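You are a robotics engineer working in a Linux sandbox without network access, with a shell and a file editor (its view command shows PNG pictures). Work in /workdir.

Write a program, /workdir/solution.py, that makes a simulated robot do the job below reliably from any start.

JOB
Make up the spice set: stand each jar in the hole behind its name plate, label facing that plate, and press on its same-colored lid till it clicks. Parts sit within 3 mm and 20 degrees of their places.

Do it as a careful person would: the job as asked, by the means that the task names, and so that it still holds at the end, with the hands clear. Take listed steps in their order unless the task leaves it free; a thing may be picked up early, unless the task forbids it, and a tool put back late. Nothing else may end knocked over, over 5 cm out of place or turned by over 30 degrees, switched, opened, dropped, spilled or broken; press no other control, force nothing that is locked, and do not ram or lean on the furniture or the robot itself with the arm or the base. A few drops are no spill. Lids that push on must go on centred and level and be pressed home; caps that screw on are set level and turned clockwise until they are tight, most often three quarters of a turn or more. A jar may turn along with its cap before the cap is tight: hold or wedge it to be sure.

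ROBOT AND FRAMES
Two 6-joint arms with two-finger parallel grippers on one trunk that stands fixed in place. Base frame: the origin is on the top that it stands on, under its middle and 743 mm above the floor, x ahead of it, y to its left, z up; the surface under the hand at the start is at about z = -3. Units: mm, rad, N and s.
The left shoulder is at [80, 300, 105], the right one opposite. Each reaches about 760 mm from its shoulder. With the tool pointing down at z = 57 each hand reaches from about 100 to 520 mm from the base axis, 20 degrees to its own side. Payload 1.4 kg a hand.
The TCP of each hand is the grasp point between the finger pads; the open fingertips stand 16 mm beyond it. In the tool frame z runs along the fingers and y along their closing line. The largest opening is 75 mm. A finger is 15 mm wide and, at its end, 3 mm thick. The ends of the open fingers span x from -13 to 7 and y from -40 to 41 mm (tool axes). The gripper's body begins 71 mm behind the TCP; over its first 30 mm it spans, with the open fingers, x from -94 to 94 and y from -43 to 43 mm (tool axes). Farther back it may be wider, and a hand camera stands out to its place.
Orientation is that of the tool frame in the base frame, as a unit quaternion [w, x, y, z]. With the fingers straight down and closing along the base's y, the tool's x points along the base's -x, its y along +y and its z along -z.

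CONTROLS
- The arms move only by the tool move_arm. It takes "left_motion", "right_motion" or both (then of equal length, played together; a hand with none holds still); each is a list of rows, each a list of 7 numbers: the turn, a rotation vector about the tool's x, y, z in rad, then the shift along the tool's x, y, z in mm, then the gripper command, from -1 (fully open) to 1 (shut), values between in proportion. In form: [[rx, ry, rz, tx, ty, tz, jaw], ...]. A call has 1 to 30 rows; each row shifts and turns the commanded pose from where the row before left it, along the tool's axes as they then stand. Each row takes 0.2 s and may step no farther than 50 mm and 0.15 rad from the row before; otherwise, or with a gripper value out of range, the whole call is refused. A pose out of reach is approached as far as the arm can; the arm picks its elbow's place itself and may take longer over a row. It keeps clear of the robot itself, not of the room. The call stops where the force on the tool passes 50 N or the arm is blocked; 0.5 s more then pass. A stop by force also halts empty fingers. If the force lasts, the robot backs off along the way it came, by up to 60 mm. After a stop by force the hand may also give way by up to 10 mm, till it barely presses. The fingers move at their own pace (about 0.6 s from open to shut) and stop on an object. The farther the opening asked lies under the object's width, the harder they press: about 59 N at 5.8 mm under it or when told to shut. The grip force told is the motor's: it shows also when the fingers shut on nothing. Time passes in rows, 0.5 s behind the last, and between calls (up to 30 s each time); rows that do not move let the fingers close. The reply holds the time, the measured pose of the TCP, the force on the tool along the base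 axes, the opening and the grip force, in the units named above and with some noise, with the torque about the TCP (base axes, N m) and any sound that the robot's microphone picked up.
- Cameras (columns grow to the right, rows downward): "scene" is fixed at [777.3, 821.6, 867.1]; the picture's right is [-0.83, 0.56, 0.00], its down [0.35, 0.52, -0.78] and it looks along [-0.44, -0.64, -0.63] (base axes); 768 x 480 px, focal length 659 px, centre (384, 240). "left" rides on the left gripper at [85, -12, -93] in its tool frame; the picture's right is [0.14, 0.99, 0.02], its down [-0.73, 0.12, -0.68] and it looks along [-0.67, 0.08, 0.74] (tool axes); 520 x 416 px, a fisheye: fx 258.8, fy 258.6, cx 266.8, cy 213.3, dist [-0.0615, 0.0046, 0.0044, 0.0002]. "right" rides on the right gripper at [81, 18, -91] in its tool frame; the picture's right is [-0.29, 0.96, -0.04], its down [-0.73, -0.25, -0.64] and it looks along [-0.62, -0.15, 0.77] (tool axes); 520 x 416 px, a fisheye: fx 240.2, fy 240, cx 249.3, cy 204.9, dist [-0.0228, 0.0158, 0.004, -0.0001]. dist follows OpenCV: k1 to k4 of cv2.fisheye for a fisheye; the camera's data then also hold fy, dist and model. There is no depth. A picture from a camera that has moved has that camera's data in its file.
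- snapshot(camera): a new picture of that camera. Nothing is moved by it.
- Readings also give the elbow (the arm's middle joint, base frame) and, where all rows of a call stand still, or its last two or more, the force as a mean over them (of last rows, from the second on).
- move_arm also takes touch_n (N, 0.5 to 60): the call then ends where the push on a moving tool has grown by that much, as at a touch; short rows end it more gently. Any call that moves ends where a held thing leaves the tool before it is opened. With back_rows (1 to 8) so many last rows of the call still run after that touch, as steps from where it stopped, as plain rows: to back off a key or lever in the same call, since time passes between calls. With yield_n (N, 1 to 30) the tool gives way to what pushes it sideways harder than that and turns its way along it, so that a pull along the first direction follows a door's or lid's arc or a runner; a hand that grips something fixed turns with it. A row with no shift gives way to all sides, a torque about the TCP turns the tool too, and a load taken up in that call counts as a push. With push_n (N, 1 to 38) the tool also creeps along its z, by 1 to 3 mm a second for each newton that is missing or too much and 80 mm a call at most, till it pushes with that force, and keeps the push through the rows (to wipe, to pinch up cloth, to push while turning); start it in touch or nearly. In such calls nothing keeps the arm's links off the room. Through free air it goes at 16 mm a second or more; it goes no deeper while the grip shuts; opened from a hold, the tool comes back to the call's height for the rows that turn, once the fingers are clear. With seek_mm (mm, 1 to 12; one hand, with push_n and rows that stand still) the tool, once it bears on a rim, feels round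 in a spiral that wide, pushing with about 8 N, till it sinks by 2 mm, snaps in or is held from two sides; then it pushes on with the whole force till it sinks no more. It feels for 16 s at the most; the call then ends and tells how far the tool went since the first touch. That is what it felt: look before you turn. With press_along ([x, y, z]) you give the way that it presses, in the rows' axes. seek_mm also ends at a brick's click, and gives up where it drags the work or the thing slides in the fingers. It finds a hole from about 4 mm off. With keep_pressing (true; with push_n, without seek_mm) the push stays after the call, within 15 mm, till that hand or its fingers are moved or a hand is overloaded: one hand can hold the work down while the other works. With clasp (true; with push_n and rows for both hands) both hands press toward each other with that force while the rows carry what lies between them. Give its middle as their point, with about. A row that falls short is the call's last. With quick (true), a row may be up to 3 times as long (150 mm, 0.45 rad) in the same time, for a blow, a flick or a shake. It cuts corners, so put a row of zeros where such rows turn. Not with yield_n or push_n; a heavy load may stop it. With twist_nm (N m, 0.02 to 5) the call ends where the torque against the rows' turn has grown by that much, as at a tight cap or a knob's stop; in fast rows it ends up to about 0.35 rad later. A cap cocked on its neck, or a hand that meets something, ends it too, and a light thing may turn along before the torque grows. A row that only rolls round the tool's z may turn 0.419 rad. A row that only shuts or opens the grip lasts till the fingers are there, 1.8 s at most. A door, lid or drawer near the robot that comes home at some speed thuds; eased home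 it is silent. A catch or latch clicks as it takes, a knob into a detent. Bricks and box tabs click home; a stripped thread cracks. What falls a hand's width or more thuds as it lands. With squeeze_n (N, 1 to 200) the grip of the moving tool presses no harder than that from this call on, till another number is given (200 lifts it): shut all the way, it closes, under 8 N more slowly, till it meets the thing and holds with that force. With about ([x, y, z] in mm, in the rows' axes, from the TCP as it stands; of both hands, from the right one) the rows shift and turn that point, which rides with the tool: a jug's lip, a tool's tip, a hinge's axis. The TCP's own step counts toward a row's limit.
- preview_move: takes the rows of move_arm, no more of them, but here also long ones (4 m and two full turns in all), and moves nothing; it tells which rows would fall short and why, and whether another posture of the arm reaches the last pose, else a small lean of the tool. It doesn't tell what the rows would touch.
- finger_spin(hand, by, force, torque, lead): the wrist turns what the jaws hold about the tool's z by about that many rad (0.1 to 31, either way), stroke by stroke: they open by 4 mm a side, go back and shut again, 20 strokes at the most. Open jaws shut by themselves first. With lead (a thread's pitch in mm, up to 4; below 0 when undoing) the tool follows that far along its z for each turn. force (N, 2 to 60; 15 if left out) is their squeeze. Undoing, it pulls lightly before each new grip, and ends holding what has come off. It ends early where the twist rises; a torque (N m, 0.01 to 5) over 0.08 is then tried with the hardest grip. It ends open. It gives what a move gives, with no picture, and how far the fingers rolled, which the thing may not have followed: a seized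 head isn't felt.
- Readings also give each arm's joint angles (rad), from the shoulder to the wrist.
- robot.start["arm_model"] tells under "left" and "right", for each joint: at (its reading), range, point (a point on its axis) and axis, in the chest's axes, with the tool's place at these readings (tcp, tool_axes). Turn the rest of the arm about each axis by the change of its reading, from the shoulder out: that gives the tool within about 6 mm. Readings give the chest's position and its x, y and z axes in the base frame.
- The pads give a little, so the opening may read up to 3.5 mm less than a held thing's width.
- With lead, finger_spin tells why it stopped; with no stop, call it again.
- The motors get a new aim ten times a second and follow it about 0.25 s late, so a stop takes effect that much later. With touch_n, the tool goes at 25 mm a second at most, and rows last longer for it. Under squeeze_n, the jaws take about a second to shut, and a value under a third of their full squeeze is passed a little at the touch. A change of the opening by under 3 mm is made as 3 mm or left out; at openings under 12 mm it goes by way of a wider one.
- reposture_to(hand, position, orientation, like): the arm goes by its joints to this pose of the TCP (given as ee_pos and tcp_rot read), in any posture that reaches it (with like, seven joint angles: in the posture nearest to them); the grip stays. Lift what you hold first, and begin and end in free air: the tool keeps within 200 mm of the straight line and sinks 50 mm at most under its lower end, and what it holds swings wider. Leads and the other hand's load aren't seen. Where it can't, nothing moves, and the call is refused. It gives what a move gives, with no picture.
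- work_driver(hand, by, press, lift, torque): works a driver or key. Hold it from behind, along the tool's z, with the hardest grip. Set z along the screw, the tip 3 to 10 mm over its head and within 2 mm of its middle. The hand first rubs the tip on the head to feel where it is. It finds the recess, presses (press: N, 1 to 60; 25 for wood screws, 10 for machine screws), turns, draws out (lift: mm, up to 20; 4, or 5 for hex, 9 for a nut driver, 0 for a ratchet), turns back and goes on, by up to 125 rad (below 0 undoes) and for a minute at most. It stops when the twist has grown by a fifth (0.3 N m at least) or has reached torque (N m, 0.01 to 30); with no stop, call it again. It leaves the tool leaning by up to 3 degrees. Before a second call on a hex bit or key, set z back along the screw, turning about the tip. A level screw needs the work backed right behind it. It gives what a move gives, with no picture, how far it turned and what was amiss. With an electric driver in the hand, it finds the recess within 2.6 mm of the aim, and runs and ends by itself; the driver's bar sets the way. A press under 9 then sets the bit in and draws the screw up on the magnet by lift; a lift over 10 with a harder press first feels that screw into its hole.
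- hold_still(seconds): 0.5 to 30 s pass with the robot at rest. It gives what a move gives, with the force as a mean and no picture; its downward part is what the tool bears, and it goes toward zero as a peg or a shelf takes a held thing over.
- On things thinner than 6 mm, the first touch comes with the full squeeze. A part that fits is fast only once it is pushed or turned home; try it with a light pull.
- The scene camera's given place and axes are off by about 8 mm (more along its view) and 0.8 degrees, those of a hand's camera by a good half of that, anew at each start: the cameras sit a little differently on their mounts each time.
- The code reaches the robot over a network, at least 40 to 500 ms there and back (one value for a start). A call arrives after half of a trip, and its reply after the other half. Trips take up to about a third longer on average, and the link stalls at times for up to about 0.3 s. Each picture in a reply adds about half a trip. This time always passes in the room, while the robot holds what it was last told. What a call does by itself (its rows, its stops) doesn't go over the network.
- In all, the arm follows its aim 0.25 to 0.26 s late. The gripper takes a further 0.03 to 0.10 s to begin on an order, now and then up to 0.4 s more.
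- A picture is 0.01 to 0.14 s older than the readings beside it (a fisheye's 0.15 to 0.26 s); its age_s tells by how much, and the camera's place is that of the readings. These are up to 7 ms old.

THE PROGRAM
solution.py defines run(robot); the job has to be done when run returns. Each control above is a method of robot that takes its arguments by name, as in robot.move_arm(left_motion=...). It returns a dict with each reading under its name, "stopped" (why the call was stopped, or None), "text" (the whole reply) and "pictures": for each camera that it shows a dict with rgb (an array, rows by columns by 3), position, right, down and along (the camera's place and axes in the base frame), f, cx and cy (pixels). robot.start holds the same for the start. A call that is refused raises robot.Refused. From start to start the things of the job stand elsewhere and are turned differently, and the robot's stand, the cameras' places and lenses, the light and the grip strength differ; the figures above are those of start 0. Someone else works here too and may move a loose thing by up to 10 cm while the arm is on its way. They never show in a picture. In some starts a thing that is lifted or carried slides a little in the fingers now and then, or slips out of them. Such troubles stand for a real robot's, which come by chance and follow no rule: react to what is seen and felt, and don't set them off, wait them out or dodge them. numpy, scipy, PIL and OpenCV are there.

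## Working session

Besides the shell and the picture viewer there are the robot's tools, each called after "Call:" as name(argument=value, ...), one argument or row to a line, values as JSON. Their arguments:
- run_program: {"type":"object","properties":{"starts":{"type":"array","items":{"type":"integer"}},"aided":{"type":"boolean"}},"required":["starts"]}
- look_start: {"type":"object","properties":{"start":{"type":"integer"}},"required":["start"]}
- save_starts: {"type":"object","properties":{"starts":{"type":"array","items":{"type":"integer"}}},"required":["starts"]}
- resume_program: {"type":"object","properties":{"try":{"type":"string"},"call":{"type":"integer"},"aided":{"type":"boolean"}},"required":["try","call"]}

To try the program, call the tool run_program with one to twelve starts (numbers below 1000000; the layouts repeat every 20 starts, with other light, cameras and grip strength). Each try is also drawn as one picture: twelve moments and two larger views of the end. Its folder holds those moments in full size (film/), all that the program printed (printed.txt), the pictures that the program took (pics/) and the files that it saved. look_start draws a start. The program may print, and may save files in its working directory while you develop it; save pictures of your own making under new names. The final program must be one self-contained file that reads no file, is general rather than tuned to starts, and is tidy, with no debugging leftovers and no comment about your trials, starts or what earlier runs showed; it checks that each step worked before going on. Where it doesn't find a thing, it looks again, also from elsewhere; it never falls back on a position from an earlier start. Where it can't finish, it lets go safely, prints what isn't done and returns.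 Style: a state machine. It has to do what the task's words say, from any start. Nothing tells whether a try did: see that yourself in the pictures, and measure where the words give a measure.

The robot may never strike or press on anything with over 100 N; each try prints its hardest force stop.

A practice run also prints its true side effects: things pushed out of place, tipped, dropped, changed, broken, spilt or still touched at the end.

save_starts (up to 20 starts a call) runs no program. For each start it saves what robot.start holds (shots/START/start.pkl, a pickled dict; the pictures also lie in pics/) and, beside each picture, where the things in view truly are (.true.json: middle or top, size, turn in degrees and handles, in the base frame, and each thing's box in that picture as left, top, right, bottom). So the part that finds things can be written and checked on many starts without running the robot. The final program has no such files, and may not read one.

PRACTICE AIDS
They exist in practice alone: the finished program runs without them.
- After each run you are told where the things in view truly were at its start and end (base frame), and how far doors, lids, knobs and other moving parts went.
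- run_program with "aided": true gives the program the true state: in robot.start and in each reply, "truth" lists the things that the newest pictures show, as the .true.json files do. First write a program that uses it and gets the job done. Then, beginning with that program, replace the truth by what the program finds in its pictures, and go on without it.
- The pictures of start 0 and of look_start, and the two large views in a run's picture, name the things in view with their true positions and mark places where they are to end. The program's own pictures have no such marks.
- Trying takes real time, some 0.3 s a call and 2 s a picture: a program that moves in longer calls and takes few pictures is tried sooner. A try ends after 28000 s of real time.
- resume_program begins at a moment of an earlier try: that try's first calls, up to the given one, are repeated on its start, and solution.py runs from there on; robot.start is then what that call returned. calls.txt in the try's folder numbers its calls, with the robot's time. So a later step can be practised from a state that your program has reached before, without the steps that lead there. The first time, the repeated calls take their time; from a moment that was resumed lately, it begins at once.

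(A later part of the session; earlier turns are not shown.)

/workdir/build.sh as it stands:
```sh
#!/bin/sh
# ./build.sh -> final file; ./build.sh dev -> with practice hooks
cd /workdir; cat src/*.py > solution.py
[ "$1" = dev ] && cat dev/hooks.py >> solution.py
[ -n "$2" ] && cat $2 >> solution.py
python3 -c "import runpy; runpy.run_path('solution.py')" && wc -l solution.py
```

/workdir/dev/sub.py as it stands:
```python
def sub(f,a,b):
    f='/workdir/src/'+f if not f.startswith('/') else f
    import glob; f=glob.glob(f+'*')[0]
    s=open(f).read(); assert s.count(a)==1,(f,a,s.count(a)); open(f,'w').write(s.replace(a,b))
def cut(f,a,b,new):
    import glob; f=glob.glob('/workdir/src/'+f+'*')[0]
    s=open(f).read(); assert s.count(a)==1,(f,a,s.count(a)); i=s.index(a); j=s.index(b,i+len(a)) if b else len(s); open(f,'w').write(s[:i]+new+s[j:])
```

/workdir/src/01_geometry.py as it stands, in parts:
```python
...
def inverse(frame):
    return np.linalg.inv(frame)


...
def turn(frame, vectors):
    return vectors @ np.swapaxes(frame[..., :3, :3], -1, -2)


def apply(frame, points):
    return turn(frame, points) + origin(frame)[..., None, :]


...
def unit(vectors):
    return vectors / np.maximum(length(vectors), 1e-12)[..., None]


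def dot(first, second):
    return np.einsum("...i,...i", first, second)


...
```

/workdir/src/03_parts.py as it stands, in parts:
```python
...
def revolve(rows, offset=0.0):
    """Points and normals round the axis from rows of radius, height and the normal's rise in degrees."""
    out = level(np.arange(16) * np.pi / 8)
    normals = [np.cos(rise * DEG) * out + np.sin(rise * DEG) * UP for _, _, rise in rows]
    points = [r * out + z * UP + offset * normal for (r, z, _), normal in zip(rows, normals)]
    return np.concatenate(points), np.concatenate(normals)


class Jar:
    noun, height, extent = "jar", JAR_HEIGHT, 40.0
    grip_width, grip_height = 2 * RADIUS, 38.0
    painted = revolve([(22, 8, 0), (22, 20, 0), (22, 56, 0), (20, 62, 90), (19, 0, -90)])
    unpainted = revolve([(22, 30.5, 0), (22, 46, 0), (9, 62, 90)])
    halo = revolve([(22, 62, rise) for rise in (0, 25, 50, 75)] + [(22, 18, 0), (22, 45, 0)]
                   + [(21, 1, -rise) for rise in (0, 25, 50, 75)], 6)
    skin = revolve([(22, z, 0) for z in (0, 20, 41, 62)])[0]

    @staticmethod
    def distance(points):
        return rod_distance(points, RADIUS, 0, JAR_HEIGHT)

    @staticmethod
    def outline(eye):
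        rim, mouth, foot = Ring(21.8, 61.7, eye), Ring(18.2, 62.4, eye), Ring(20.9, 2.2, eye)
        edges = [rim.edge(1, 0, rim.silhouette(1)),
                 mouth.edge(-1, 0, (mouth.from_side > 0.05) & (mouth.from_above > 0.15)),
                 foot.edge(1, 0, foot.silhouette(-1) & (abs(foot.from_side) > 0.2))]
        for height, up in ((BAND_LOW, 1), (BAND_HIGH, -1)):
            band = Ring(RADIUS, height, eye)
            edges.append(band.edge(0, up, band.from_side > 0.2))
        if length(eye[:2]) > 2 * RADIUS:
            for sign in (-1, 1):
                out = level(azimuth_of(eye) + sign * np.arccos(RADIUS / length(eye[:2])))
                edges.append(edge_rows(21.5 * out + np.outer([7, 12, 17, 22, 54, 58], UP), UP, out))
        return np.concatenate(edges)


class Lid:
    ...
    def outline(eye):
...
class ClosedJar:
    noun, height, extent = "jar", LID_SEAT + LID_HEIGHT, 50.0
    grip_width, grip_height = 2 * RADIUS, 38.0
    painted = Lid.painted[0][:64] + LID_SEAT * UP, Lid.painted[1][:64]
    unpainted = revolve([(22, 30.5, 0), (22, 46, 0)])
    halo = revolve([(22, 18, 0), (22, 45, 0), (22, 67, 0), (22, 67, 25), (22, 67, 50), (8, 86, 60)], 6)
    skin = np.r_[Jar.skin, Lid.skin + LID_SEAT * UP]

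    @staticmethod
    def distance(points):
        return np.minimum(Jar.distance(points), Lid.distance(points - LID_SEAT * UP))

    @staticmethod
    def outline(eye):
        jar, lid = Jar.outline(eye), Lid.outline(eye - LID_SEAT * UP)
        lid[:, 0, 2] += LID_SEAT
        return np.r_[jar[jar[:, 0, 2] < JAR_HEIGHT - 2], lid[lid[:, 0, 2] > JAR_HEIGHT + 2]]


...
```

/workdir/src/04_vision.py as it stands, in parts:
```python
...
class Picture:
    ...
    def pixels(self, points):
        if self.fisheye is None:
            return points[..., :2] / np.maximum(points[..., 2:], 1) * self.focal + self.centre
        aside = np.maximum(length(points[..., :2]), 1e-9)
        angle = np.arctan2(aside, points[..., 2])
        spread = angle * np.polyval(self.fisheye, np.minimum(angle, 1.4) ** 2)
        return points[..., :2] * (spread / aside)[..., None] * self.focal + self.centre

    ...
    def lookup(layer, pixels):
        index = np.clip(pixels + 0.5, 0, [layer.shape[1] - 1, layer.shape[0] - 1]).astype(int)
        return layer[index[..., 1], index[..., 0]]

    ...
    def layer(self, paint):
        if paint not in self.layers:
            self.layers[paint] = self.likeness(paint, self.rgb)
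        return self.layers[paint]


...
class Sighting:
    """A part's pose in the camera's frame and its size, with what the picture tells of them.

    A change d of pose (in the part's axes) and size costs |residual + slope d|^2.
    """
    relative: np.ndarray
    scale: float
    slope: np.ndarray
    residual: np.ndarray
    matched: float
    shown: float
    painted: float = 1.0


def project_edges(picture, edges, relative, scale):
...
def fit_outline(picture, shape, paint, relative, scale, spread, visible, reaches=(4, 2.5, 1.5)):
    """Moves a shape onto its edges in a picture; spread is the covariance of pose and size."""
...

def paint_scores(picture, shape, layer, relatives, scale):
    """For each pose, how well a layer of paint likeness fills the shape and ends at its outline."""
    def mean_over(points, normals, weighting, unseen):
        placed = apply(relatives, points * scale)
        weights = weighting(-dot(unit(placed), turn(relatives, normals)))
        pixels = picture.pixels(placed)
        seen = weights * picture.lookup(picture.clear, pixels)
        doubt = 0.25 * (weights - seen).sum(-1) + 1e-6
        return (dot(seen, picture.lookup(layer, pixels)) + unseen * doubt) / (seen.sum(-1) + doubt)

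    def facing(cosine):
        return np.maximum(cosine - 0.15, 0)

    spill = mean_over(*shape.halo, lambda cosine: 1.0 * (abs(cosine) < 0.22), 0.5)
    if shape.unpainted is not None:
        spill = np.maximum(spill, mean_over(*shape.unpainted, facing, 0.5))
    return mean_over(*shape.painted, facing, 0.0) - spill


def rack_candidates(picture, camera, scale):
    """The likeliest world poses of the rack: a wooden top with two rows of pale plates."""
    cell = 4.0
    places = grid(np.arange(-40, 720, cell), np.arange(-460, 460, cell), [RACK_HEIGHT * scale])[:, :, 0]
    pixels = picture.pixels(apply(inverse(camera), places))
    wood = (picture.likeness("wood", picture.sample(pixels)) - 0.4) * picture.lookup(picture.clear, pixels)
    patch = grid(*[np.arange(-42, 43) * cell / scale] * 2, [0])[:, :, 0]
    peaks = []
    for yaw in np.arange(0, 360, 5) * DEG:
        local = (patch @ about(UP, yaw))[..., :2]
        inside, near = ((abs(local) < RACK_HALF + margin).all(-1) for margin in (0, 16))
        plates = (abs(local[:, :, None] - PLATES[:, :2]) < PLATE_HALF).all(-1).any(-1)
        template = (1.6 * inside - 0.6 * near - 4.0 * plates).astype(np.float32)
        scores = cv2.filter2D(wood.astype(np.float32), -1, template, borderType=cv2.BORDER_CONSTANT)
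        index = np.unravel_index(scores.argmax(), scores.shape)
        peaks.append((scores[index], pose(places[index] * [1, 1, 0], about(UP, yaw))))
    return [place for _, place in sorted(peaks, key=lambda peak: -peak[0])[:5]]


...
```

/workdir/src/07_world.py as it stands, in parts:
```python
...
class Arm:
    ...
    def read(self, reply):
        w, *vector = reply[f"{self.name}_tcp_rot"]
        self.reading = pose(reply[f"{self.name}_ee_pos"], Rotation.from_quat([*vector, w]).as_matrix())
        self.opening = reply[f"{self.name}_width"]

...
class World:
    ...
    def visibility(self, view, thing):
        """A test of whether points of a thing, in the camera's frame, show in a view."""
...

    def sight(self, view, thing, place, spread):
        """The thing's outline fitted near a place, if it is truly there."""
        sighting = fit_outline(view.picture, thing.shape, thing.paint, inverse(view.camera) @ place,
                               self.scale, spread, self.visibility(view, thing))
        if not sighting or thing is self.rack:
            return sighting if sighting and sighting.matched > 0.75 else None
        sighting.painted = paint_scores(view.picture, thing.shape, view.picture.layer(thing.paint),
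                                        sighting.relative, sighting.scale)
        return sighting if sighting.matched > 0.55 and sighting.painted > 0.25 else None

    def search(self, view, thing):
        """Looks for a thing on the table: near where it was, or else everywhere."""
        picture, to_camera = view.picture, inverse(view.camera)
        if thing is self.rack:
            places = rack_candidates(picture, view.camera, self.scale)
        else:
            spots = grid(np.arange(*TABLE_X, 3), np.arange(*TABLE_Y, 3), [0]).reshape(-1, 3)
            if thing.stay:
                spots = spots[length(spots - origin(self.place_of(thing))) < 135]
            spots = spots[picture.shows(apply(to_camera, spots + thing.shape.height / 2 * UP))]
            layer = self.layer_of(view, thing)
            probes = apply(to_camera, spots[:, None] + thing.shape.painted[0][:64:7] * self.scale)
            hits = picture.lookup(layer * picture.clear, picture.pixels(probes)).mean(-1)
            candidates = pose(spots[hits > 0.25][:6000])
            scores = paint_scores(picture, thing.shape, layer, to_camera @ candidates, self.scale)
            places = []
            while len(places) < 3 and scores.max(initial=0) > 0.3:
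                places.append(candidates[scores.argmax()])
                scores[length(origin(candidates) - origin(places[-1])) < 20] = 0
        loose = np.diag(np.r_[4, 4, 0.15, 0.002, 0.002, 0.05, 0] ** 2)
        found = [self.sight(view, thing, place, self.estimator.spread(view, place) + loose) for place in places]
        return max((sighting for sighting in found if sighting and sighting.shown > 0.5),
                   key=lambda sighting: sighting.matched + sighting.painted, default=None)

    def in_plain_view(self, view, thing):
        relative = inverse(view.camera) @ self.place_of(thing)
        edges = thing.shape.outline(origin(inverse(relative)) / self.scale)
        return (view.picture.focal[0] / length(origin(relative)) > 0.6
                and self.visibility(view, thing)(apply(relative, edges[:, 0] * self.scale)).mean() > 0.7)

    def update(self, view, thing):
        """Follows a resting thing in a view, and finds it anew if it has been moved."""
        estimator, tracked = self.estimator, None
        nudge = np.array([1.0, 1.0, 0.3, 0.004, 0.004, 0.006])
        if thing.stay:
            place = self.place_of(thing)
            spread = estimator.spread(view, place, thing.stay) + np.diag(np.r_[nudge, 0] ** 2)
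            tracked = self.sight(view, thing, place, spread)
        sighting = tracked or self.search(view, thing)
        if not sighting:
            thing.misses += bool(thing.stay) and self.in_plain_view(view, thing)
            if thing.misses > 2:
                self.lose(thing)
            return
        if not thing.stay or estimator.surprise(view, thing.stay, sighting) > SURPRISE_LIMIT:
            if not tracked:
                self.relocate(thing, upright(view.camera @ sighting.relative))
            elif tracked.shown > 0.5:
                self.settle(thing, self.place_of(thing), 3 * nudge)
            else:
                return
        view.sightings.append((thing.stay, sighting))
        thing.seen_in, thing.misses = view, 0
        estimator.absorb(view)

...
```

View /workdir/tmp/a.png

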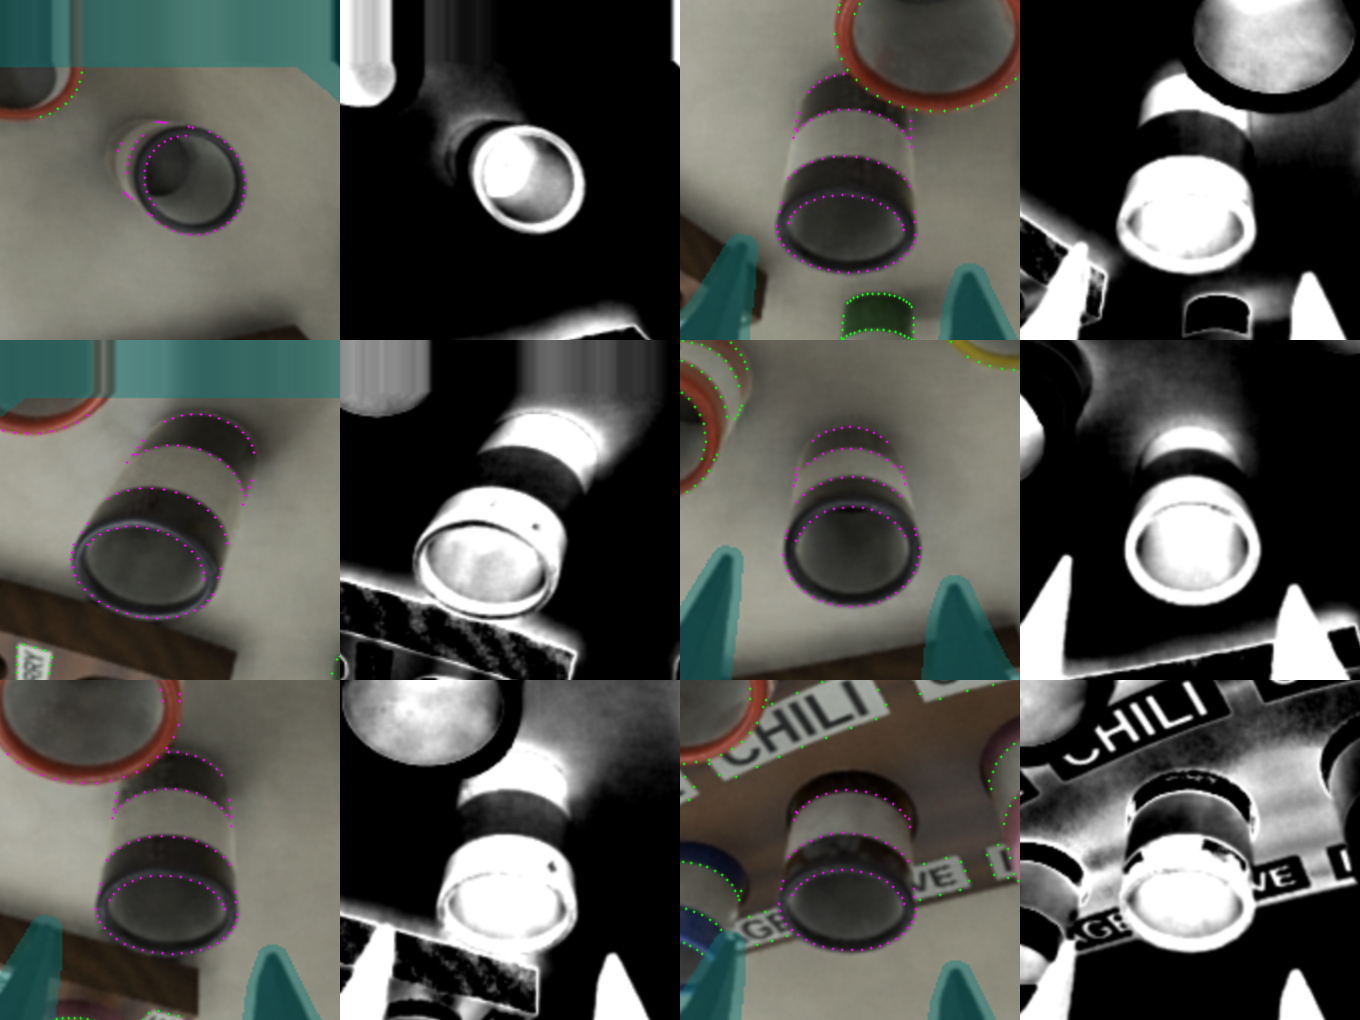

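```bash
cd /workdir && python3 - <<'EOF'
exec(open('dev/sub.py').read())
sub('03',"    unpainted = revolve([(22, 30.5, 0), (22, 46, 0), (9, 62, 90)])\n","    unpainted = revolve([(22, 30.5, 0), (22, 46, 0)])\n")
cut('04','def paint_scores','def rack_candidates','''def paint_cover(picture, shape, layer, relatives, scale, visible):
    """For each pose, how much paint shows on the shape itself, on its label and round about it."""
    def mean_over(points, normals, weighting, unseen):
        placed = apply(relatives, points * scale)
        weights = weighting(-dot(unit(placed), turn(relatives, normals)))
        seen = weights * visible(placed)
        doubt = 0.25 * (weights - seen).sum(-1)
        paint = dot(seen, picture.lookup(layer, picture.pixels(placed)))
        return (paint + unseen * doubt) / (seen.sum(-1) + doubt + 0.1)

    def facing(cosine):
        return np.maximum(cosine - 0.15, 0)

    return (mean_over(*shape.painted, facing, 0.0),
            mean_over(*shape.unpainted, facing, 0.5) if shape.unpainted else 0.0,
            mean_over(*shape.halo, lambda cosine: 1.0 * (abs(cosine) < 0.22), 0.5))


def paint_scores(picture, shape, layer, relatives, scale):
    """For each pose, how well the paint fills the shape and ends at its outline."""
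    body, label, halo = paint_cover(picture, shape, layer, relatives, scale, picture.shows)
    return body - np.maximum(label, halo)


''')
sub('04',"    painted: float = 1.0\n","    painted: float = 1.0\n    spilt: float = 0.0\n")
cut('07','    def sight(self','    def search(self','''    def sight(self, view, thing, place, spread):
        """The thing's outline fitted near a place, if it is truly there."""
        picture, visible = view.picture, self.visibility(view, thing)
        sighting = fit_outline(picture, thing.shape, thing.paint, inverse(view.camera) @ place,
                               self.scale, spread, visible)
        if not sighting or thing is self.rack:
            return sighting if sighting and sighting.matched > 0.75 else None
        body, label, sighting.spilt = paint_cover(picture, thing.shape, picture.layer(thing.paint),
                                                  sighting.relative, sighting.scale, visible)
        sighting.painted = body - label
        return sighting if sighting.matched > 0.55 and sighting.painted > 0.25 else None

''')
sub('07',"if sighting and sighting.shown > 0.5),","if sighting and sighting.shown > 0.5 and sighting.painted - sighting.spilt > 0.15),")
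sub('07','''        sighting = tracked or self.search(view, thing)
        if not sighting:
            thing.misses += bool(thing.stay) and self.in_plain_view(view, thing)
''','''            thing.misses += not tracked and self.in_plain_view(view, thing)
        sighting = tracked or self.search(view, thing)
        if not sighting or thing.stay and not (tracked or thing.misses or sighting.matched > 0.85):
''')
EOF
./build.sh dev
```

```text
1883 solution.py
```

Call:
run_program(
  starts=[1,2,3,4,5,6,7,8,9,10],
  aided=true,
)

```text
start 1: the program ran to its end; ended at 514 s after 284 calls; force stops 0; side effects: none; picture: runs/012_start1/film.png
truly, at the start (base frame, mm): wooden spice rack middle [349.0, 12.0, 14.0], turned -98.0 degrees; basil jar middle [504.0, 173.0, 29.0], turned -98.0 degrees; chili jar middle [260.0, 321.0, 29.0], turned -101.0 degrees; curry jar middle [573.0, 349.0, 29.0], turned -78.0 degrees; sage jar middle [300.0, 216.0, 29.0], turned -115.0 degrees; clove jar middle [537.0, 66.0, 29.0], turned -98.0 degrees; mace jar middle [442.0, 220.0, 29.0], turned -103.0 degrees; green jar lid middle [191.0, -106.0, 13.0], turned 86.0 degrees; red jar lid middle [460.0, -173.0, 13.0], turned 30.0 degrees; yellow jar lid middle [368.0, -159.0, 13.0], turned 83.0 degrees; blue jar lid middle [153.0, -268.0, 13.0], turned 104.0 degrees; black jar lid middle [210.0, 6.0, 13.0], turned 95.0 degrees; pink jar lid middle [388.0, -232.0, 13.0], turned 96.0 degrees; white bulb middle [379.0, 569.0, 27.0], turned 29.0 degrees; tall mug middle [670.0, 167.0, 53.0], turned 94.0 degrees; yellow peg light middle [324.0, 590.0, 22.0], turned 29.0 degrees
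truly, at the end (base frame, mm): wooden spice rack middle [349.0, 12.0, 14.0], turned -98.0 degrees; basil jar middle [416.0, 80.0, 43.0], turned -98.0 degrees; chili jar middle [405.0, 3.0, 43.0], turned -98.0 degrees; curry jar middle [394.0, -71.0, 43.0], turned -101.0 degrees; sage jar middle [327.0, 93.0, 43.0], turned -99.0 degrees; clove jar middle [317.0, 17.0, 43.0], turned -98.0 degrees; mace jar middle [307.0, -58.0, 43.0], turned -98.0 degrees; green jar lid middle [416.0, 80.0, 82.0], turned 85.0 degrees; red jar lid middle [405.0, 3.0, 82.0], turned 31.0 degrees; yellow jar lid middle [394.0, -71.0, 82.0], turned 61.0 degrees; blue jar lid middle [153.0, -268.0, 13.0], turned 104.0 degrees; black jar lid middle [317.0, 17.0, 82.0], turned 94.0 degrees; pink jar lid middle [307.0, -58.0, 82.0], turned 102.0 degrees; white bulb middle [379.0, 569.0, 27.0], turned 29.0 degrees; yellow peg light middle [324.0, 590.0, 22.0], turned 29.0 degrees; yellow peg light middle [357.0, 608.0, 22.0], turned 29.0 degrees
approach: the arm fell short
approach: the arm fell short
approach: the arm fell short
approach: the arm fell short
approach: the arm fell short
approach: the arm fell short
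approach: the arm fell short
approach: the arm fell short
approach: the arm fell short
Not done: the blue lid has not clicked onto its jar.

start 2: the program ran to its end; ended at 617 s after 321 calls; force stops 0; side effects: none; picture: runs/012_start2/film.png
truly, at the start (base frame, mm): wooden spice rack middle [500.0, -24.0, 14.0], turned 21.0 degrees; basil jar middle [377.0, 247.0, 30.0], turned 16.0 degrees; chili jar middle [288.0, 223.0, 30.0], turned -87.0 degrees; curry jar middle [468.0, 252.0, 30.0], turned -115.0 degrees; sage jar middle [158.0, 41.0, 30.0], turned 67.0 degrees; clove jar middle [298.0, 98.0, 30.0], turned 69.0 degrees; mace jar middle [188.0, 194.0, 30.0], turned -82.0 degrees; green jar lid middle [242.0, -285.0, 13.0], turned 105.0 degrees; red jar lid middle [532.0, -333.0, 13.0], turned 123.0 degrees; yellow jar lid middle [400.0, -199.0, 13.0], turned 134.0 degrees; blue jar lid middle [387.0, -386.0, 13.0], turned 90.0 degrees; black jar lid middle [340.0, -92.0, 13.0], turned 117.0 degrees; pink jar lid middle [410.0, -265.0, 13.0], turned 60.0 degrees; kraft paper roll middle [472.0, 474.0, 122.0], turned 151.0 degrees; red peg light middle [258.0, 440.0, 24.0], turned 159.0 degrees; red peg light middle [274.0, 482.0, 24.0], turned 159.0 degrees
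truly, at the end (base frame, mm): wooden spice rack middle [500.0, -24.0, 14.0], turned 21.0 degrees; basil jar middle [401.0, 1.0, 45.0], turned 19.0 degrees; chili jar middle [479.0, 31.0, 45.0], turned 20.0 degrees; curry jar middle [555.0, 60.0, 45.0], turned 19.0 degrees; sage jar middle [437.0, -87.0, 45.0], turned 21.0 degrees; clove jar middle [512.0, -58.0, 45.0], turned 20.0 degrees; mace jar middle [590.0, -27.0, 45.0], turned 21.0 degrees; green jar lid middle [401.0, 1.0, 87.0], turned -162.0 degrees; red jar lid middle [479.0, 31.0, 87.0], turned -130.0 degrees; yellow jar lid middle [555.0, 60.0, 87.0], turned 150.0 degrees; blue jar lid middle [437.0, -87.0, 87.0], turned 63.0 degrees; black jar lid middle [512.0, -58.0, 87.0], turned 68.0 degrees; pink jar lid middle [590.0, -27.0, 87.0], turned 163.0 degrees; red peg light middle [258.0, 440.0, 24.0], turned 159.0 degrees; red peg light middle [217.0, 456.0, 24.0], turned 159.0 degrees; red peg light middle [274.0, 482.0, 24.0], turned 159.0 degrees
The spice set is made up.

start 3: the program ran to its end; ended at 558 s after 269 calls; force stops 0; side effects: none; picture: runs/012_start3/film.png
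truly, at the start (base frame, mm): wooden spice rack middle [339.0, 80.0, 10.0], turned -100.0 degrees; basil jar middle [516.0, 237.0, 26.0], turned -108.0 degrees; chili jar middle [327.0, 456.0, 26.0], turned -43.0 degrees; curry jar middle [428.0, 329.0, 26.0], turned -102.0 degrees; sage jar middle [333.0, 245.0, 26.0], turned -93.0 degrees; clove jar middle [404.0, 232.0, 26.0], turned 3.0 degrees; mace jar middle [252.0, 319.0, 26.0], turned -87.0 degrees; green jar lid middle [191.0, -177.0, 9.0], turned 100.0 degrees; red jar lid middle [469.0, -242.0, 9.0], turned -154.0 degrees; yellow jar lid middle [475.0, -81.0, 9.0], turned 73.0 degrees; blue jar lid middle [281.0, -268.0, 9.0], turned 100.0 degrees; black jar lid middle [157.0, 16.0, 9.0], turned 121.0 degrees; pink jar lid middle [363.0, -196.0, 9.0], turned 69.0 degrees; stoneware mixing bowl middle [295.0, -574.0, 201.0], turned 25.0 degrees; black canister middle [524.0, -587.0, 212.0], turned 91.0 degrees; yellow peg light middle [385.0, 621.0, 21.0], turned 72.0 degrees
truly, at the end (base frame, mm): wooden spice rack middle [340.0, 80.0, 10.0], turned -100.0 degrees; basil jar middle [411.0, 148.0, 41.0], turned -96.0 degrees; chili jar middle [397.0, 71.0, 41.0], turned -102.0 degrees; curry jar middle [383.0, -8.0, 41.0], turned -100.0 degrees; sage jar middle [319.0, 164.0, 41.0], turned -101.0 degrees; clove jar middle [305.0, 85.0, 41.0], turned -100.0 degrees; mace jar middle [292.0, 7.0, 41.0], turned -102.0 degrees; green jar lid middle [411.0, 148.0, 82.0], turned 169.0 degrees; red jar lid middle [397.0, 71.0, 82.0], turned 146.0 degrees; yellow jar lid middle [383.0, -8.0, 82.0], turned 74.0 degrees; blue jar lid middle [319.0, 164.0, 82.0], turned -167.0 degrees; black jar lid middle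 [305.0, 85.0, 82.0], turned 58.0 degrees; pink jar lid middle [292.0, 7.0, 82.0], turned 55.0 degrees; stoneware mixing bowl middle [295.0, -574.0, 201.0], turned 25.0 degrees; yellow peg light middle [385.0, 621.0, 21.0], turned 72.0 degrees; red peg light middle [342.0, 635.0, 21.0], turned 72.0 degrees
The spice set is made up.

start 4: the program ran to its end; ended at 623 s after 308 calls; force stops 0; side effects: none; picture: runs/012_start4/film.png
truly, at the start (base frame, mm): wooden spice rack middle [459.0, 53.0, 14.0], turned 26.0 degrees; basil jar middle [366.0, 300.0, 28.0], turned -58.0 degrees; chili jar middle [186.0, 373.0, 28.0], turned -79.0 degrees; curry jar middle [458.0, 297.0, 28.0], turned 7.0 degrees; sage jar middle [259.0, 219.0, 28.0], turned -117.0 degrees; clove jar middle [405.0, 209.0, 28.0], turned -76.0 degrees; mace jar middle [153.0, 240.0, 28.0], turned -106.0 degrees; green jar lid middle [233.0, -236.0, 13.0], turned 94.0 degrees; red jar lid middle [474.0, -278.0, 13.0], turned 100.0 degrees; yellow jar lid middle [469.0, -137.0, 13.0], turned 87.0 degrees; blue jar lid middle [239.0, -315.0, 13.0], turned 80.0 degrees; black jar lid middle [307.0, -163.0, 13.0], turned 82.0 degrees; pink jar lid middle [408.0, -224.0, 13.0], turned 107.0 degrees; kraft paper roll middle [644.0, 404.0, 123.0], turned 139.0 degrees; utensil pot middle [665.0, -342.0, 73.0], turned 120.0 degrees; yellow peg light middle [360.0, 613.0, 22.0], turned 92.0 degrees
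truly, at the end (base frame, mm): wooden spice rack middle [459.0, 53.0, 14.0], turned 26.0 degrees; basil jar middle [368.0, 71.0, 42.0], turned 26.0 degrees; chili jar middle [435.0, 101.0, 42.0], turned 25.0 degrees; curry jar middle [503.0, 134.0, 42.0], turned 26.0 degrees; sage jar middle [405.0, -9.0, 42.0], turned 26.0 degrees; clove jar middle [473.0, 24.0, 42.0], turned 25.0 degrees; mace jar middle [540.0, 56.0, 42.0], turned 25.0 degrees; green jar lid middle [368.0, 71.0, 80.0], turned 177.0 degrees; red jar lid middle [435.0, 101.0, 80.0], turned 44.0 degrees; yellow jar lid middle [503.0, 134.0, 80.0], turned 109.0 degrees; blue jar lid middle [405.0, -9.0, 80.0], turned -138.0 degrees; black jar lid middle [473.0, 24.0, 80.0], turned 72.0 degrees; pink jar lid middle [540.0, 56.0, 80.0], turned 98.0 degrees; red peg light middle [282.0, 611.0, 22.0], turned 92.0 degrees; red peg light middle [321.0, 612.0, 22.0], turned 92.0 degrees; red peg light middle [280.0, 648.0, 22.0], turned 92.0 degrees
The spice set is made up.

start 5: the program ran to its end; ended at 594 s after 300 calls; force stops 0; side effects: none; picture: runs/012_start5/film.png
truly, at the start (base frame, mm): wooden spice rack middle [335.0, -121.0, 14.0], turned -83.0 degrees; basil jar middle [460.0, 79.0, 28.0], turned -91.0 degrees; chili jar middle [270.0, 261.0, 28.0], turned -126.0 degrees; curry jar middle [436.0, 230.0, 28.0], turned -41.0 degrees; sage jar middle [241.0, 87.0, 28.0], turned -52.0 degrees; clove jar middle [489.0, 21.0, 28.0], turned -58.0 degrees; mace jar middle [129.0, 59.0, 28.0], turned -76.0 degrees; green jar lid middle [229.0, -293.0, 13.0], turned 8.0 degrees; red jar lid middle [500.0, -324.0, 13.0], turned 116.0 degrees; yellow jar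 lid middle [539.0, -117.0, 13.0], turned 113.0 degrees; blue jar lid middle [214.0, -380.0, 13.0], turned 68.0 degrees; black jar lid middle [214.0, -203.0, 13.0], turned 109.0 degrees; pink jar lid middle [389.0, -302.0, 13.0], turned 68.0 degrees; red peg light middle [330.0, 374.0, 26.0], turned 126.0 degrees; red peg light middle [366.0, 400.0, 26.0], turned 126.0 degrees; yellow peg light middle [403.0, 427.0, 26.0], turned 126.0 degrees
truly, at the end (base frame, mm): wooden spice rack middle [335.0, -121.0, 14.0], turned -83.0 degrees; basil jar middle [379.0, -44.0, 41.0], turned -84.0 degrees; chili jar middle [387.0, -114.0, 41.0], turned -83.0 degrees; curry jar middle [396.0, -185.0, 41.0], turned -83.0 degrees; sage jar middle [297.0, -53.0, 41.0], turned -83.0 degrees; clove jar middle [305.0, -124.0, 41.0], turned -84.0 degrees; mace jar middle [313.0, -194.0, 41.0], turned -83.0 degrees; green jar lid middle [379.0, -44.0, 78.0], turned 95.0 degrees; red jar lid middle [387.0, -114.0, 78.0], turned 159.0 degrees; yellow jar lid middle [396.0, -185.0, 78.0], turned 70.0 degrees; blue jar lid middle [297.0, -53.0, 78.0], turned 75.0 degrees; black jar lid middle [305.0, -124.0, 78.0], turned 102.0 degrees; pink jar lid middle [313.0, -194.0, 78.0], turned 62.0 degrees; red peg light middle [330.0, 374.0, 26.0], turned 126.0 degrees; red peg light middle [305.0, 409.0, 26.0], turned 126.0 degrees; yellow peg light middle [280.0, 443.0, 26.0], turned 126.0 degrees
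The spice set is made up.

start 6: the program ran to its end; ended at 948 s after 451 calls; force stops 0; side effects: none; picture: runs/012_start6/film.png
truly, at the start (base frame, mm): wooden spice rack middle [340.0, -53.0, 7.0], turned -17.0 degrees; basil jar middle [513.0, 179.0, 22.0], turned -58.0 degrees; chili jar middle [227.0, 195.0, 22.0], turned -63.0 degrees; curry jar middle [354.0, 316.0, 22.0], turned 155.0 degrees; sage jar middle [303.0, 147.0, 22.0], turned -96.0 degrees; clove jar middle [538.0, -9.0, 22.0], turned 119.0 degrees; mace jar middle [427.0, 198.0, 22.0], turned -109.0 degrees; green jar lid middle [283.0, -270.0, 6.0], turned 79.0 degrees; red jar lid middle [380.0, -390.0, 6.0], turned 93.0 degrees; yellow jar lid middle [423.0, -219.0, 6.0], turned 37.0 degrees; blue jar lid middle [285.0, -374.0, 6.0], turned 89.0 degrees; black jar lid middle [207.0, -205.0, 6.0], turned 14.0 degrees; pink jar lid middle [440.0, -323.0, 6.0], turned -73.0 degrees; yellow peg light middle [412.0, 492.0, 14.0], turned 87.0 degrees; red peg light middle [373.0, 495.0, 14.0], turned 87.0 degrees; red peg light middle [334.0, 497.0, 14.0], turned 87.0 degrees
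truly, at the end (base frame, mm): wooden spice rack middle [340.0, -53.0, 7.0], turned -17.0 degrees; basil jar middle [281.0, 22.0, 36.0], turned -16.0 degrees; chili jar middle [357.0, 1.0, 36.0], turned -17.0 degrees; curry jar middle [430.0, -22.0, 36.0], turned -16.0 degrees; sage jar middle [256.0, -64.0, 36.0], turned -17.0 degrees; clove jar middle [330.0, -84.0, 36.0], turned -17.0 degrees; mace jar middle [404.0, -106.0, 36.0], turned -16.0 degrees; green jar lid middle [281.0, 22.0, 76.0], turned 121.0 degrees; red jar lid middle [357.0, 1.0, 76.0], turned 139.0 degrees; yellow jar lid middle [423.0, -219.0, 6.0], turned 37.0 degrees; blue jar lid middle [256.0, -64.0, 76.0], turned 169.0 degrees; black jar lid middle [330.0, -84.0, 76.0], turned -122.0 degrees; pink jar lid middle [404.0, -106.0, 76.0], turned 20.0 degrees; red peg light middle [334.0, 497.0, 14.0], turned 87.0 degrees; red peg light middle [373.0, 495.0, 14.0], turned 87.0 degrees; red peg light middle [336.0, 534.0, 14.0], turned 87.0 degrees
Not done: the yellow jar does not stand in its hole with its label toward the plate.
Not done: the yellow lid

start 7: the program ran to its end; ended at 536 s after 269 calls; force stops 0; side effects: none; picture: runs/012_start7/film.png
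truly, at the start (base frame, mm): wooden spice rack middle [253.0, -69.0, 5.0], turned 5.0 degrees; basil jar middle [480.0, 103.0, 19.0], turned -77.0 degrees; chili jar middle [146.0, 124.0, 19.0], turned 115.0 degrees; curry jar middle [410.0, 284.0, 19.0], turned -42.0 degrees; sage jar middle [233.0, 82.0, 19.0], turned -102.0 degrees; clove jar middle [361.0, 95.0, 19.0], turned -62.0 degrees; mace jar middle [372.0, 195.0, 19.0], turned -107.0 degrees; green jar lid middle [243.0, -249.0, 4.0], turned 117.0 degrees; red jar lid middle [425.0, -381.0, 4.0], turned -106.0 degrees; yellow jar lid middle [482.0, -110.0, 4.0], turned -45.0 degrees; blue jar lid middle [349.0, -401.0, 4.0], turned -49.0 degrees; black jar lid middle [377.0, -232.0, 4.0], turned 28.0 degrees; pink jar lid middle [492.0, -239.0, 4.0], turned 119.0 degrees; red peg light middle [360.0, 442.0, 14.0], turned 142.0 degrees; red peg light middle [385.0, 473.0, 14.0], turned 142.0 degrees; red peg light middle [330.0, 465.0, 14.0], turned 142.0 degrees
truly, at the end (base frame, mm): wooden spice rack middle [253.0, -69.0, 5.0], turned 5.0 degrees; basil jar middle [178.0, -24.0, 32.0], turned 9.0 degrees; chili jar middle [249.0, -17.0, 32.0], turned 4.0 degrees; curry jar middle [319.0, -11.0, 32.0], turned 5.0 degrees; sage jar middle [186.0, -105.0, 32.0], turned 5.0 degrees; clove jar middle [256.0, -99.0, 32.0], turned 4.0 degrees; mace jar middle [327.0, -92.0, 32.0], turned 5.0 degrees; green jar lid middle [178.0, -24.0, 68.0], turned -161.0 degrees; red jar lid middle [249.0, -17.0, 68.0], turned 154.0 degrees; yellow jar lid middle [319.0, -11.0, 68.0], turned 2.0 degrees; blue jar lid middle [186.0, -105.0, 68.0], turned 59.0 degrees; black jar lid middle [256.0, -99.0, 68.0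], turned 94.0 degrees; pink jar lid middle [327.0, -92.0, 68.0], turned -130.0 degrees; red peg light middle [360.0, 442.0, 14.0], turned 142.0 degrees; red peg light middle [330.0, 465.0, 14.0], turned 142.0 degrees; yellow peg light middle [301.0, 489.0, 14.0], turned 142.0 degrees
The spice set is made up.

start 8: the program ran to its end; ended at 560 s after 255 calls; force stops 0; side effects: none; picture: runs/012_start8/film.png
truly, at the start (base frame, mm): wooden spice rack middle [370.0, 10.0, 10.0], turned 170.0 degrees; basil jar middle [526.0, 114.0, 24.0], turned -125.0 degrees; chili jar middle [392.0, 355.0, 24.0], turned -85.0 degrees; curry jar middle [484.0, 294.0, 24.0], turned -85.0 degrees; sage jar middle [248.0, 169.0, 24.0], turned -139.0 degrees; clove jar middle [384.0, 165.0, 24.0], turned 97.0 degrees; mace jar middle [413.0, 223.0, 24.0], turned -105.0 degrees; green jar lid middle [144.0, -129.0, 9.0], turned 159.0 degrees; red jar lid middle [461.0, -327.0, 9.0], turned 103.0 degrees; yellow jar lid middle [366.0, -225.0, 9.0], turned 70.0 degrees; blue jar lid middle [296.0, -393.0, 9.0], turned 68.0 degrees; black jar lid middle [285.0, -153.0, 9.0], turned 44.0 degrees; pink jar lid middle [455.0, -236.0, 9.0], turned 72.0 degrees; yellow peg light middle [427.0, 427.0, 20.0], turned 81.0 degrees; red peg light middle [387.0, 434.0, 20.0], turned 81.0 degrees; red peg light middle [346.0, 440.0, 20.0], turned 81.0 degrees
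truly, at the end (base frame, mm): wooden spice rack middle [370.0, 10.0, 10.0], turned 170.0 degrees; basil jar middle [431.0, -53.0, 37.0], turned 169.0 degrees; chili jar middle [361.0, -40.0, 37.0], turned 169.0 degrees; curry jar middle [291.0, -27.0, 37.0], turned 170.0 degrees; sage jar middle [445.0, 27.0, 37.0], turned 170.0 degrees; clove jar middle [375.0, 39.0, 37.0], turned 170.0 degrees; mace jar middle [307.0, 52.0, 37.0], turned 169.0 degrees; green jar lid middle [431.0, -53.0, 73.0], turned 93.0 degrees; red jar lid middle [361.0, -40.0, 73.0], turned 37.0 degrees; yellow jar lid middle [291.0, -27.0, 73.0], turned -36.0 degrees; blue jar lid middle [445.0, 27.0, 73.0], turned 58.0 degrees; black jar lid middle [375.0, 39.0, 73.0], turned 116.0 degrees; pink jar lid middle [307.0, 52.0, 73.0], turned 7.0 degrees; red peg light middle [346.0, 440.0, 20.0], turned 81.0 degrees; red peg light middle [387.0, 434.0, 20.0], turned 81.0 degrees; red peg light middle [352.0, 478.0, 20.0], turned 81.0 degrees
The spice set is made up.

start 9: the program did not end by itself; ended at 337 s after 153 calls; force stops 0; side effects: none; picture: runs/012_start9/film.png
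truly, at the start (base frame, mm): wooden spice rack middle [176.0, -41.0, 6.0], turned -89.0 degrees; basil jar middle [329.0, 183.0, 21.0], turned 65.0 degrees; chili jar middle [154.0, 213.0, 21.0], turned -52.0 degrees; curry jar middle [417.0, 231.0, 21.0], turned -2.0 degrees; sage jar middle [369.0, 5.0, 21.0], turned -114.0 degrees; clove jar middle [477.0, 102.0, 21.0], turned -60.0 degrees; mace jar middle [240.0, 141.0, 21.0], turned -66.0 degrees; green jar lid middle [194.0, -274.0, 5.0], turned 118.0 degrees; red jar lid middle [539.0, -294.0, 5.0], turned 108.0 degrees; yellow jar lid middle [481.0, -90.0, 5.0], turned 46.0 degrees; blue jar lid middle [344.0, -290.0, 5.0], turned 112.0 degrees; black jar lid middle [432.0, -216.0, 5.0], turned 110.0 degrees; pink jar lid middle [534.0, -183.0, 5.0], turned 112.0 degrees; white bulb middle [280.0, 520.0, 19.0], turned 87.0 degrees; yellow peg light middle [233.0, 485.0, 14.0], turned 87.0 degrees; yellow peg light middle [235.0, 523.0, 14.0], turned 87.0 degrees
truly, at the end (base frame, mm): wooden spice rack middle [176.0, -41.0, 6.0], turned -89.0 degrees; basil jar middle [329.0, 183.0, 21.0], turned 65.0 degrees; chili jar middle [154.0, 213.0, 21.0], turned -52.0 degrees; curry jar middle [231.0, -116.0, 35.0], turned -89.0 degrees; sage jar middle [369.0, 5.0, 21.0], turned -114.0 degrees; clove jar middle [477.0, 102.0, 21.0], turned -60.0 degrees; mace jar middle [144.0, -119.0, 35.0], turned -90.0 degrees; green jar lid middle [194.0, -274.0, 5.0], turned 118.0 degrees; red jar lid middle [539.0, -294.0, 5.0], turned 108.0 degrees; yellow jar lid middle [481.0, -90.0, 5.0], turned 46.0 degrees; blue jar lid middle [344.0, -290.0, 5.0], turned 112.0 degrees; black jar lid middle [432.0, -216.0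, 5.0], turned 110.0 degrees; pink jar lid middle [534.0, -183.0, 5.0], turned 112.0 degrees; yellow peg light middle [233.0, 485.0, 14.0], turned 87.0 degrees; red peg light middle [194.0, 488.0, 14.0], turned 87.0 degrees; white bulb middle [280.0, 520.0, 19.0], turned 87.0 degrees

start 10: the program ran to its end; ended at 485 s after 269 calls; force stops 0; side effects: none; picture: runs/012_start10/film.png
truly, at the start (base frame, mm): wooden spice rack middle [445.0, 25.0, 14.0], turned 9.0 degrees; basil jar middle [424.0, 163.0, 30.0], turned -69.0 degrees; chili jar middle [176.0, 364.0, 30.0], turned 83.0 degrees; curry jar middle [265.0, 270.0, 30.0], turned -97.0 degrees; sage jar middle [164.0, 118.0, 30.0], turned -83.0 degrees; clove jar middle [257.0, 138.0, 30.0], turned -80.0 degrees; mace jar middle [193.0, 237.0, 30.0], turned -76.0 degrees; green jar lid middle [352.0, -230.0, 13.0], turned 115.0 degrees; red jar lid middle [561.0, -284.0, 13.0], turned 107.0 degrees; yellow jar lid middle [456.0, -141.0, 13.0], turned 84.0 degrees; blue jar lid middle [260.0, -295.0, 13.0], turned 125.0 degrees; black jar lid middle [280.0, -160.0, 13.0], turned -65.0 degrees; pink jar lid middle [418.0, -215.0, 13.0], turned 24.0 degrees; red peg light middle [188.0, 489.0, 22.0], turned 140.0 degrees; yellow peg light middle [215.0, 521.0, 22.0], turned 140.0 degrees; red peg light middle [132.0, 482.0, 22.0], turned 140.0 degrees
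truly, at the end (base frame, mm): wooden spice rack middle [445.0, 25.0, 14.0], turned 9.0 degrees; basil jar middle [355.0, 71.0, 45.0], turned 10.0 degrees; chili jar middle [434.0, 83.0, 45.0], turned 10.0 degrees; curry jar middle [515.0, 96.0, 45.0], turned 7.0 degrees; sage jar middle [371.0, -23.0, 45.0], turned 8.0 degrees; clove jar middle [451.0, -9.0, 45.0], turned 9.0 degrees; mace jar middle [532.0, 3.0, 45.0], turned 8.0 degrees; green jar lid middle [355.0, 71.0, 87.0], turned -168.0 degrees; red jar lid middle [434.0, 83.0, 87.0], turned 84.0 degrees; yellow jar lid middle [515.0, 96.0, 87.0], turned 39.0 degrees; blue jar lid middle [371.0, -23.0, 87.0], turned -144.0 degrees; black jar lid middle [451.0, -9.0, 87.0], turned -106.0 degrees; pink jar lid middle [532.0, 3.0, 87.0], turned 108.0 degrees; red peg light middle [188.0, 489.0, 22.0], turned 140.0 degrees; yellow peg light middle [215.0, 521.0, 22.0], turned 140.0 degrees; yellow peg light middle [158.0, 514.0, 22.0], turned 140.0 degrees
truly, parts that move: printer cover turns from 0 (shut) to 105 (open) degrees: -0 at the start, -0 to -0 on the way, -0 at the end
The spice set is made up.
```

```bash
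cd /workdir; ls runs/012_start1; tail -22 runs/012_start9/out.txt | cut -c1-200; echo; grep -n -B6 -m1 "fell short" runs/012_start1/out.txt | cut -c1-200; echo; grep -E "yellow jar|STATE (read|search)" runs/012_start6/out.txt | cut -c1-170 | head -50
```

```text
calls.txt
film
film.png
out.txt
pics
printed.txt
rec.pkl
solution.py
STATE choose #140 t299 
STATE search #140 t299 yellow jar
    #141 l 20 rows t306 [258.4 323.8 149.6] F [0 -0 -0] w 74.8 
    #142 r 15 rows t310 [438.9 -342.0 101.2] F [-2 -0 -0] w 75.2 
  LOOK #143 right n=3 
  LOOK #144 scene n=12 
STATE choose #144 t310 
STATE search #144 t310 yellow jar
    #145 r 17 rows t316 [199.9 -273.3 101.0] F [0 -0 1] w 75.2 
  LOOK #146 right n=3 
  LOOK #147 scene n=12 
STATE choose #147 t316 
  PLAN red jar left from [154 213 0] tilt 10 az 0 to [231 -40 14] az -38 final cost 5.1 cpu 0.1
STATE approach #147 t316 
    #148 r 11 rows t321 [258.9 -322.1 152.1] F [-1 1 -1] w 75.2 
    #149 l 30 rows t328 [156.3 215.6 83.4] F [-0 -1 1] w 74.8 
    #150 l 2 rows t329 [156.8 216.0 83.4] F [0 0 0] w 62.0 
  LOOK #151 left n=3 MISSED red jar err[0.4 -0.2 -0.2] lean 0/0
  LOOK #152 left n=4 MISSED red jar err[0.4 -0.2 -0.2] lean 0/0
STATE choose #152 t329 
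STATE search #152 t329 red jar
    #153 l 30 rows t337 [260.4 320.9 150.1] F [1 -1 1] w 62.0 

242-  LOOK #166 left n=9 MISSED black jar err[0.1 0.6 -0.3] lean 1/0
243-STATE choose #166 t305 
244-  PLAN blue lid right from [153 -268 -0] tilt 10 az -50 to [170 -90 0] az -50 STAGE cost 14.0 cpu 0.5
245-STATE approach #166 t305 
246-    #167 l 17 rows t311 [261.4 316.7 162.5] F [2 1 0] w 34.0 
247-    #168 r 13 rows t313 [154.4 -271.7 139.7] F [0 -1 1] w 75.0 
248:PRINT approach: the arm fell short

  LOOK #0 scene n=10 FOUND rack [338 -46 0]; FOUND green jar [510 189 -0]; FOUND yellow jar [349 326 -0]; FOUND blue jar [299 156 0]; FOUND pink jar [423 207 -0]; FOUND g
STATE read #27 t64 yellow jar
STATE read #30 t75 black jar
STATE read #32 t78 red jar
STATE read #35 t90 yellow jar
  PLAN yellow jar left from [354 316 -0] tilt 17 az 100 to [430 -21 14] az -71 final cost 5.4 cpu 0.1
  LOOK #74 left n=6 HELD yellow jar seen d[1.0 -0.3 -0.4][-0.3 -0.5 0.1] err[-0.5 0.7 1.4] lean 0/1; OFF black lid err[-115.6 17.4 0.2] lean 0/0
  MISS align yellow jar [0.2 0.1 24.7] lean 0.1
  MISS lower yellow jar [0.5 0.2 0.8] lean 0.4
STATE search #110 t244 red jar
STATE search #117 t257 red jar
STATE search #126 t279 red jar
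STATE read #130 t285 red jar
STATE read #132 t290 red jar
STATE search #136 t296 red jar
STATE read #139 t304 red jar
STATE read #141 t310 red jar
STATE read #143 t314 red jar
STATE search #166 t356 red jar
STATE read #170 t364 red jar
STATE read #172 t370 red jar
  LOOK #175 left n=7 MOVED yellow jar [478 -49 -0]err[47.5 -26.8 -13.6] lean 0/0
STATE read #175 t379 yellow jar
  PLAN yellow jar right from [478 -49 -0] tilt 17 az 90 to [485 -165 0] az -60 STAGE cost 8.3 cpu 0.2
  LOOK #179 right n=6 MISSED yellow jar err[47.6 -26.8 -13.6] lean 0/0
  LOOK #180 right n=6 MISSED yellow jar err[47.7 -26.8 -13.6] lean 0/0
STATE search #180 t393 yellow jar
STATE search #184 t400 yellow jar
STATE search #187 t404 yellow jar
STATE search #190 t412 yellow jar
  LOOK #193 left n=8 MISSED red jar err[-0.2 1.1 0.5] lean 0/0; FOUND yellow jar [447 -43 0]err[17.4 -21.2 -13.6] lean 0/0
STATE read #193 t422 yellow jar
  LOOK #197 right n=9 OFF yellow jar err[17.4 -21.2 -13.6] lean 0/0
STATE read #197 t436 yellow jar
  LOOK #199 right n=6 OFF yellow jar err[17.4 -21.2 -13.6] lean 0/0
STATE read #199 t442 yellow jar
  PLAN yellow jar right from [447 -43 0] tilt 10 az 30 to [170 30 0] az 140 STAGE cost 7.6 cpu 0.2
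  LOOK #202 right n=4 OFF yellow jar err[17.4 -21.2 -13.6] lean 0/0
  LOOK #203 right n=4 OFF yellow jar err[17.4 -21.3 -13.6] lean 0/0
STATE search #203 t448 yellow jar
STATE search #207 t458 yellow jar
STATE search #210 t465 yellow jar
STATE search #215 t477 yellow jar
  LOOK #223 left n=7 FOUND yellow jar [452 -50 0]err[21.7 -27.7 -13.6] lean 0/0
  LOOK #230 left n=7 HELD red jar seen d[1.2 -0.1 -0.4][-0.6 -0.3 0.1] err[-0.2 1.2 1.5] lean 0/1; OFF yellow jar err[21.8 -27.7 -13.6] lean 0/0
  LOOK #238 left n=7 OFF yellow jar err[21.7 -27.8 -13.6] lean 0/0
STATE read #238 t523 yellow jar
  LOOK #241 left n=7 OFF yellow jar err[21.7 -27.7 -13.6] lean 0/0
STATE read #241 t529 yellow jar
  LOOK #243 left n=7 OFF yellow jar err[21.7 -27.7 -13.6] lean 0/0
```

```bash
cd /workdir && for s in 1 2 3 4 5 6 7 8 9 10; do echo "== $s: plans $(grep -c PLAN runs/012_start$s/out.txt) stage $(grep -c STAGE runs/012_start$s/out.txt) read $(grep -c 'STATE read' runs/012_start$s/out.txt) search $(grep -c 'STATE search' runs/012_start$s/out.txt) $(tail -1 runs/012_start$s/out.txt)"; grep -E "LOOK" runs/012_start$s/out.txt | awk '{n=substr($2,2)+0; if(n>30)print}' | grep -oE "(MISSED|LOST|MOVED|OFF|FOUND) [a-z]+( jar| lid)?|HELD [a-z]+ [a-z]+ UNSEEN" | sort | uniq -c | tr -s ' \n' ' '; echo; done
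```

```text
== 1: plans 20 stage 9 read 0 search 0 END scale 1.003 holes [np.int64(0), 1, 2, 3, 5, 4] cpu 42
 1 HELD black lid UNSEEN 1 MISSED black jar 
== 2: plans 15 stage 2 read 2 search 0 END scale 1.079 holes [np.int64(0), 1, 2, 3, 5, 4] cpu 45
 2 HELD yellow lid UNSEEN 1 MOVED blue jar 
== 3: plans 13 stage 0 read 0 search 0 END scale 1.048 holes [np.int64(0), 1, 2, 3, 5, 4] cpu 38
 1 MISSED yellow lid 1 MOVED yellow lid 
== 4: plans 14 stage 2 read 1 search 0 END scale 0.977 holes [np.int64(0), 1, 2, 3, 5, 4] cpu 41
 1 MISSED blue jar 
== 5: plans 13 stage 0 read 1 search 1 END scale 0.935 holes [np.int64(0), 1, 2, 3, 5, 4] cpu 43
 1 FOUND blue lid 2 MISSED blue lid 1 MISSED red lid 27 OFF blue lid 
== 6: plans 25 stage 10 read 33 search 13 END scale 1.013 holes [np.int64(0), 1, 2, 3, 5, 4] cpu 92
 5 FOUND red jar 7 FOUND yellow jar 1 LOST red jar 1 MISSED blue jar 1 MISSED pink lid 12 MISSED red jar 2 MISSED yellow jar 1 MISSED yellow lid 2 MOVED black lid 2 MOVED pink lid 1 MOVED yellow jar 7 OFF black lid 6 OFF pink lid 36 OFF yellow jar 
== 7: plans 12 stage 0 read 0 search 0 END scale 0.930 holes [np.int64(0), 1, 2, 3, 5, 4] cpu 40
 3 MISSED black jar 1 MISSED red lid 
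== 8: plans 12 stage 0 read 1 search 0 END scale 0.923 holes [np.int64(0), 1, 2, 3, 5, 4] cpu 39
 1 MISSED black jar 2 MISSED black lid 1 MOVED black lid 4 OFF black lid 
== 9: plans 8 stage 3 read 10 search 12     #153 l 30 rows t337 [260.4 320.9 150.1] F [1 -1 1] w 62.0 
 3 FOUND red jar 1 FOUND yellow jar 1 LOST yellow jar 1 MISSED pink lid 8 MISSED red jar 2 MISSED yellow jar 1 MOVED yellow jar 4 OFF yellow jar 
== 10: plans 12 stage 0 read 1 search 1 END scale 1.071 holes [np.int64(0), 1, 2, 3, 5, 4] cpu 42
 1 FOUND blue lid 2 HELD yellow lid UNSEEN 1 LOST blue lid 1 MISSED blue lid 1 MISSED red lid 22 OFF blue lid 
```

```bash
cd /workdir; cat runs/012_start9/printed.txt | tail -20; tail -4 runs/012_start9/calls.txt | cut -c1-300; nproc; free -g | head -2; df -h /workdir | tail -1
```

```text
150 329.0 s move_arm
151 329.1 s snapshot
152 329.6 s snapshot
153 337.1 s move_arm
2
               total        used        free      shared  buff/cache   available
Mem:               3           0           3           0           0           3
/dev/vda        252G  2.7G   79G   4% /
```

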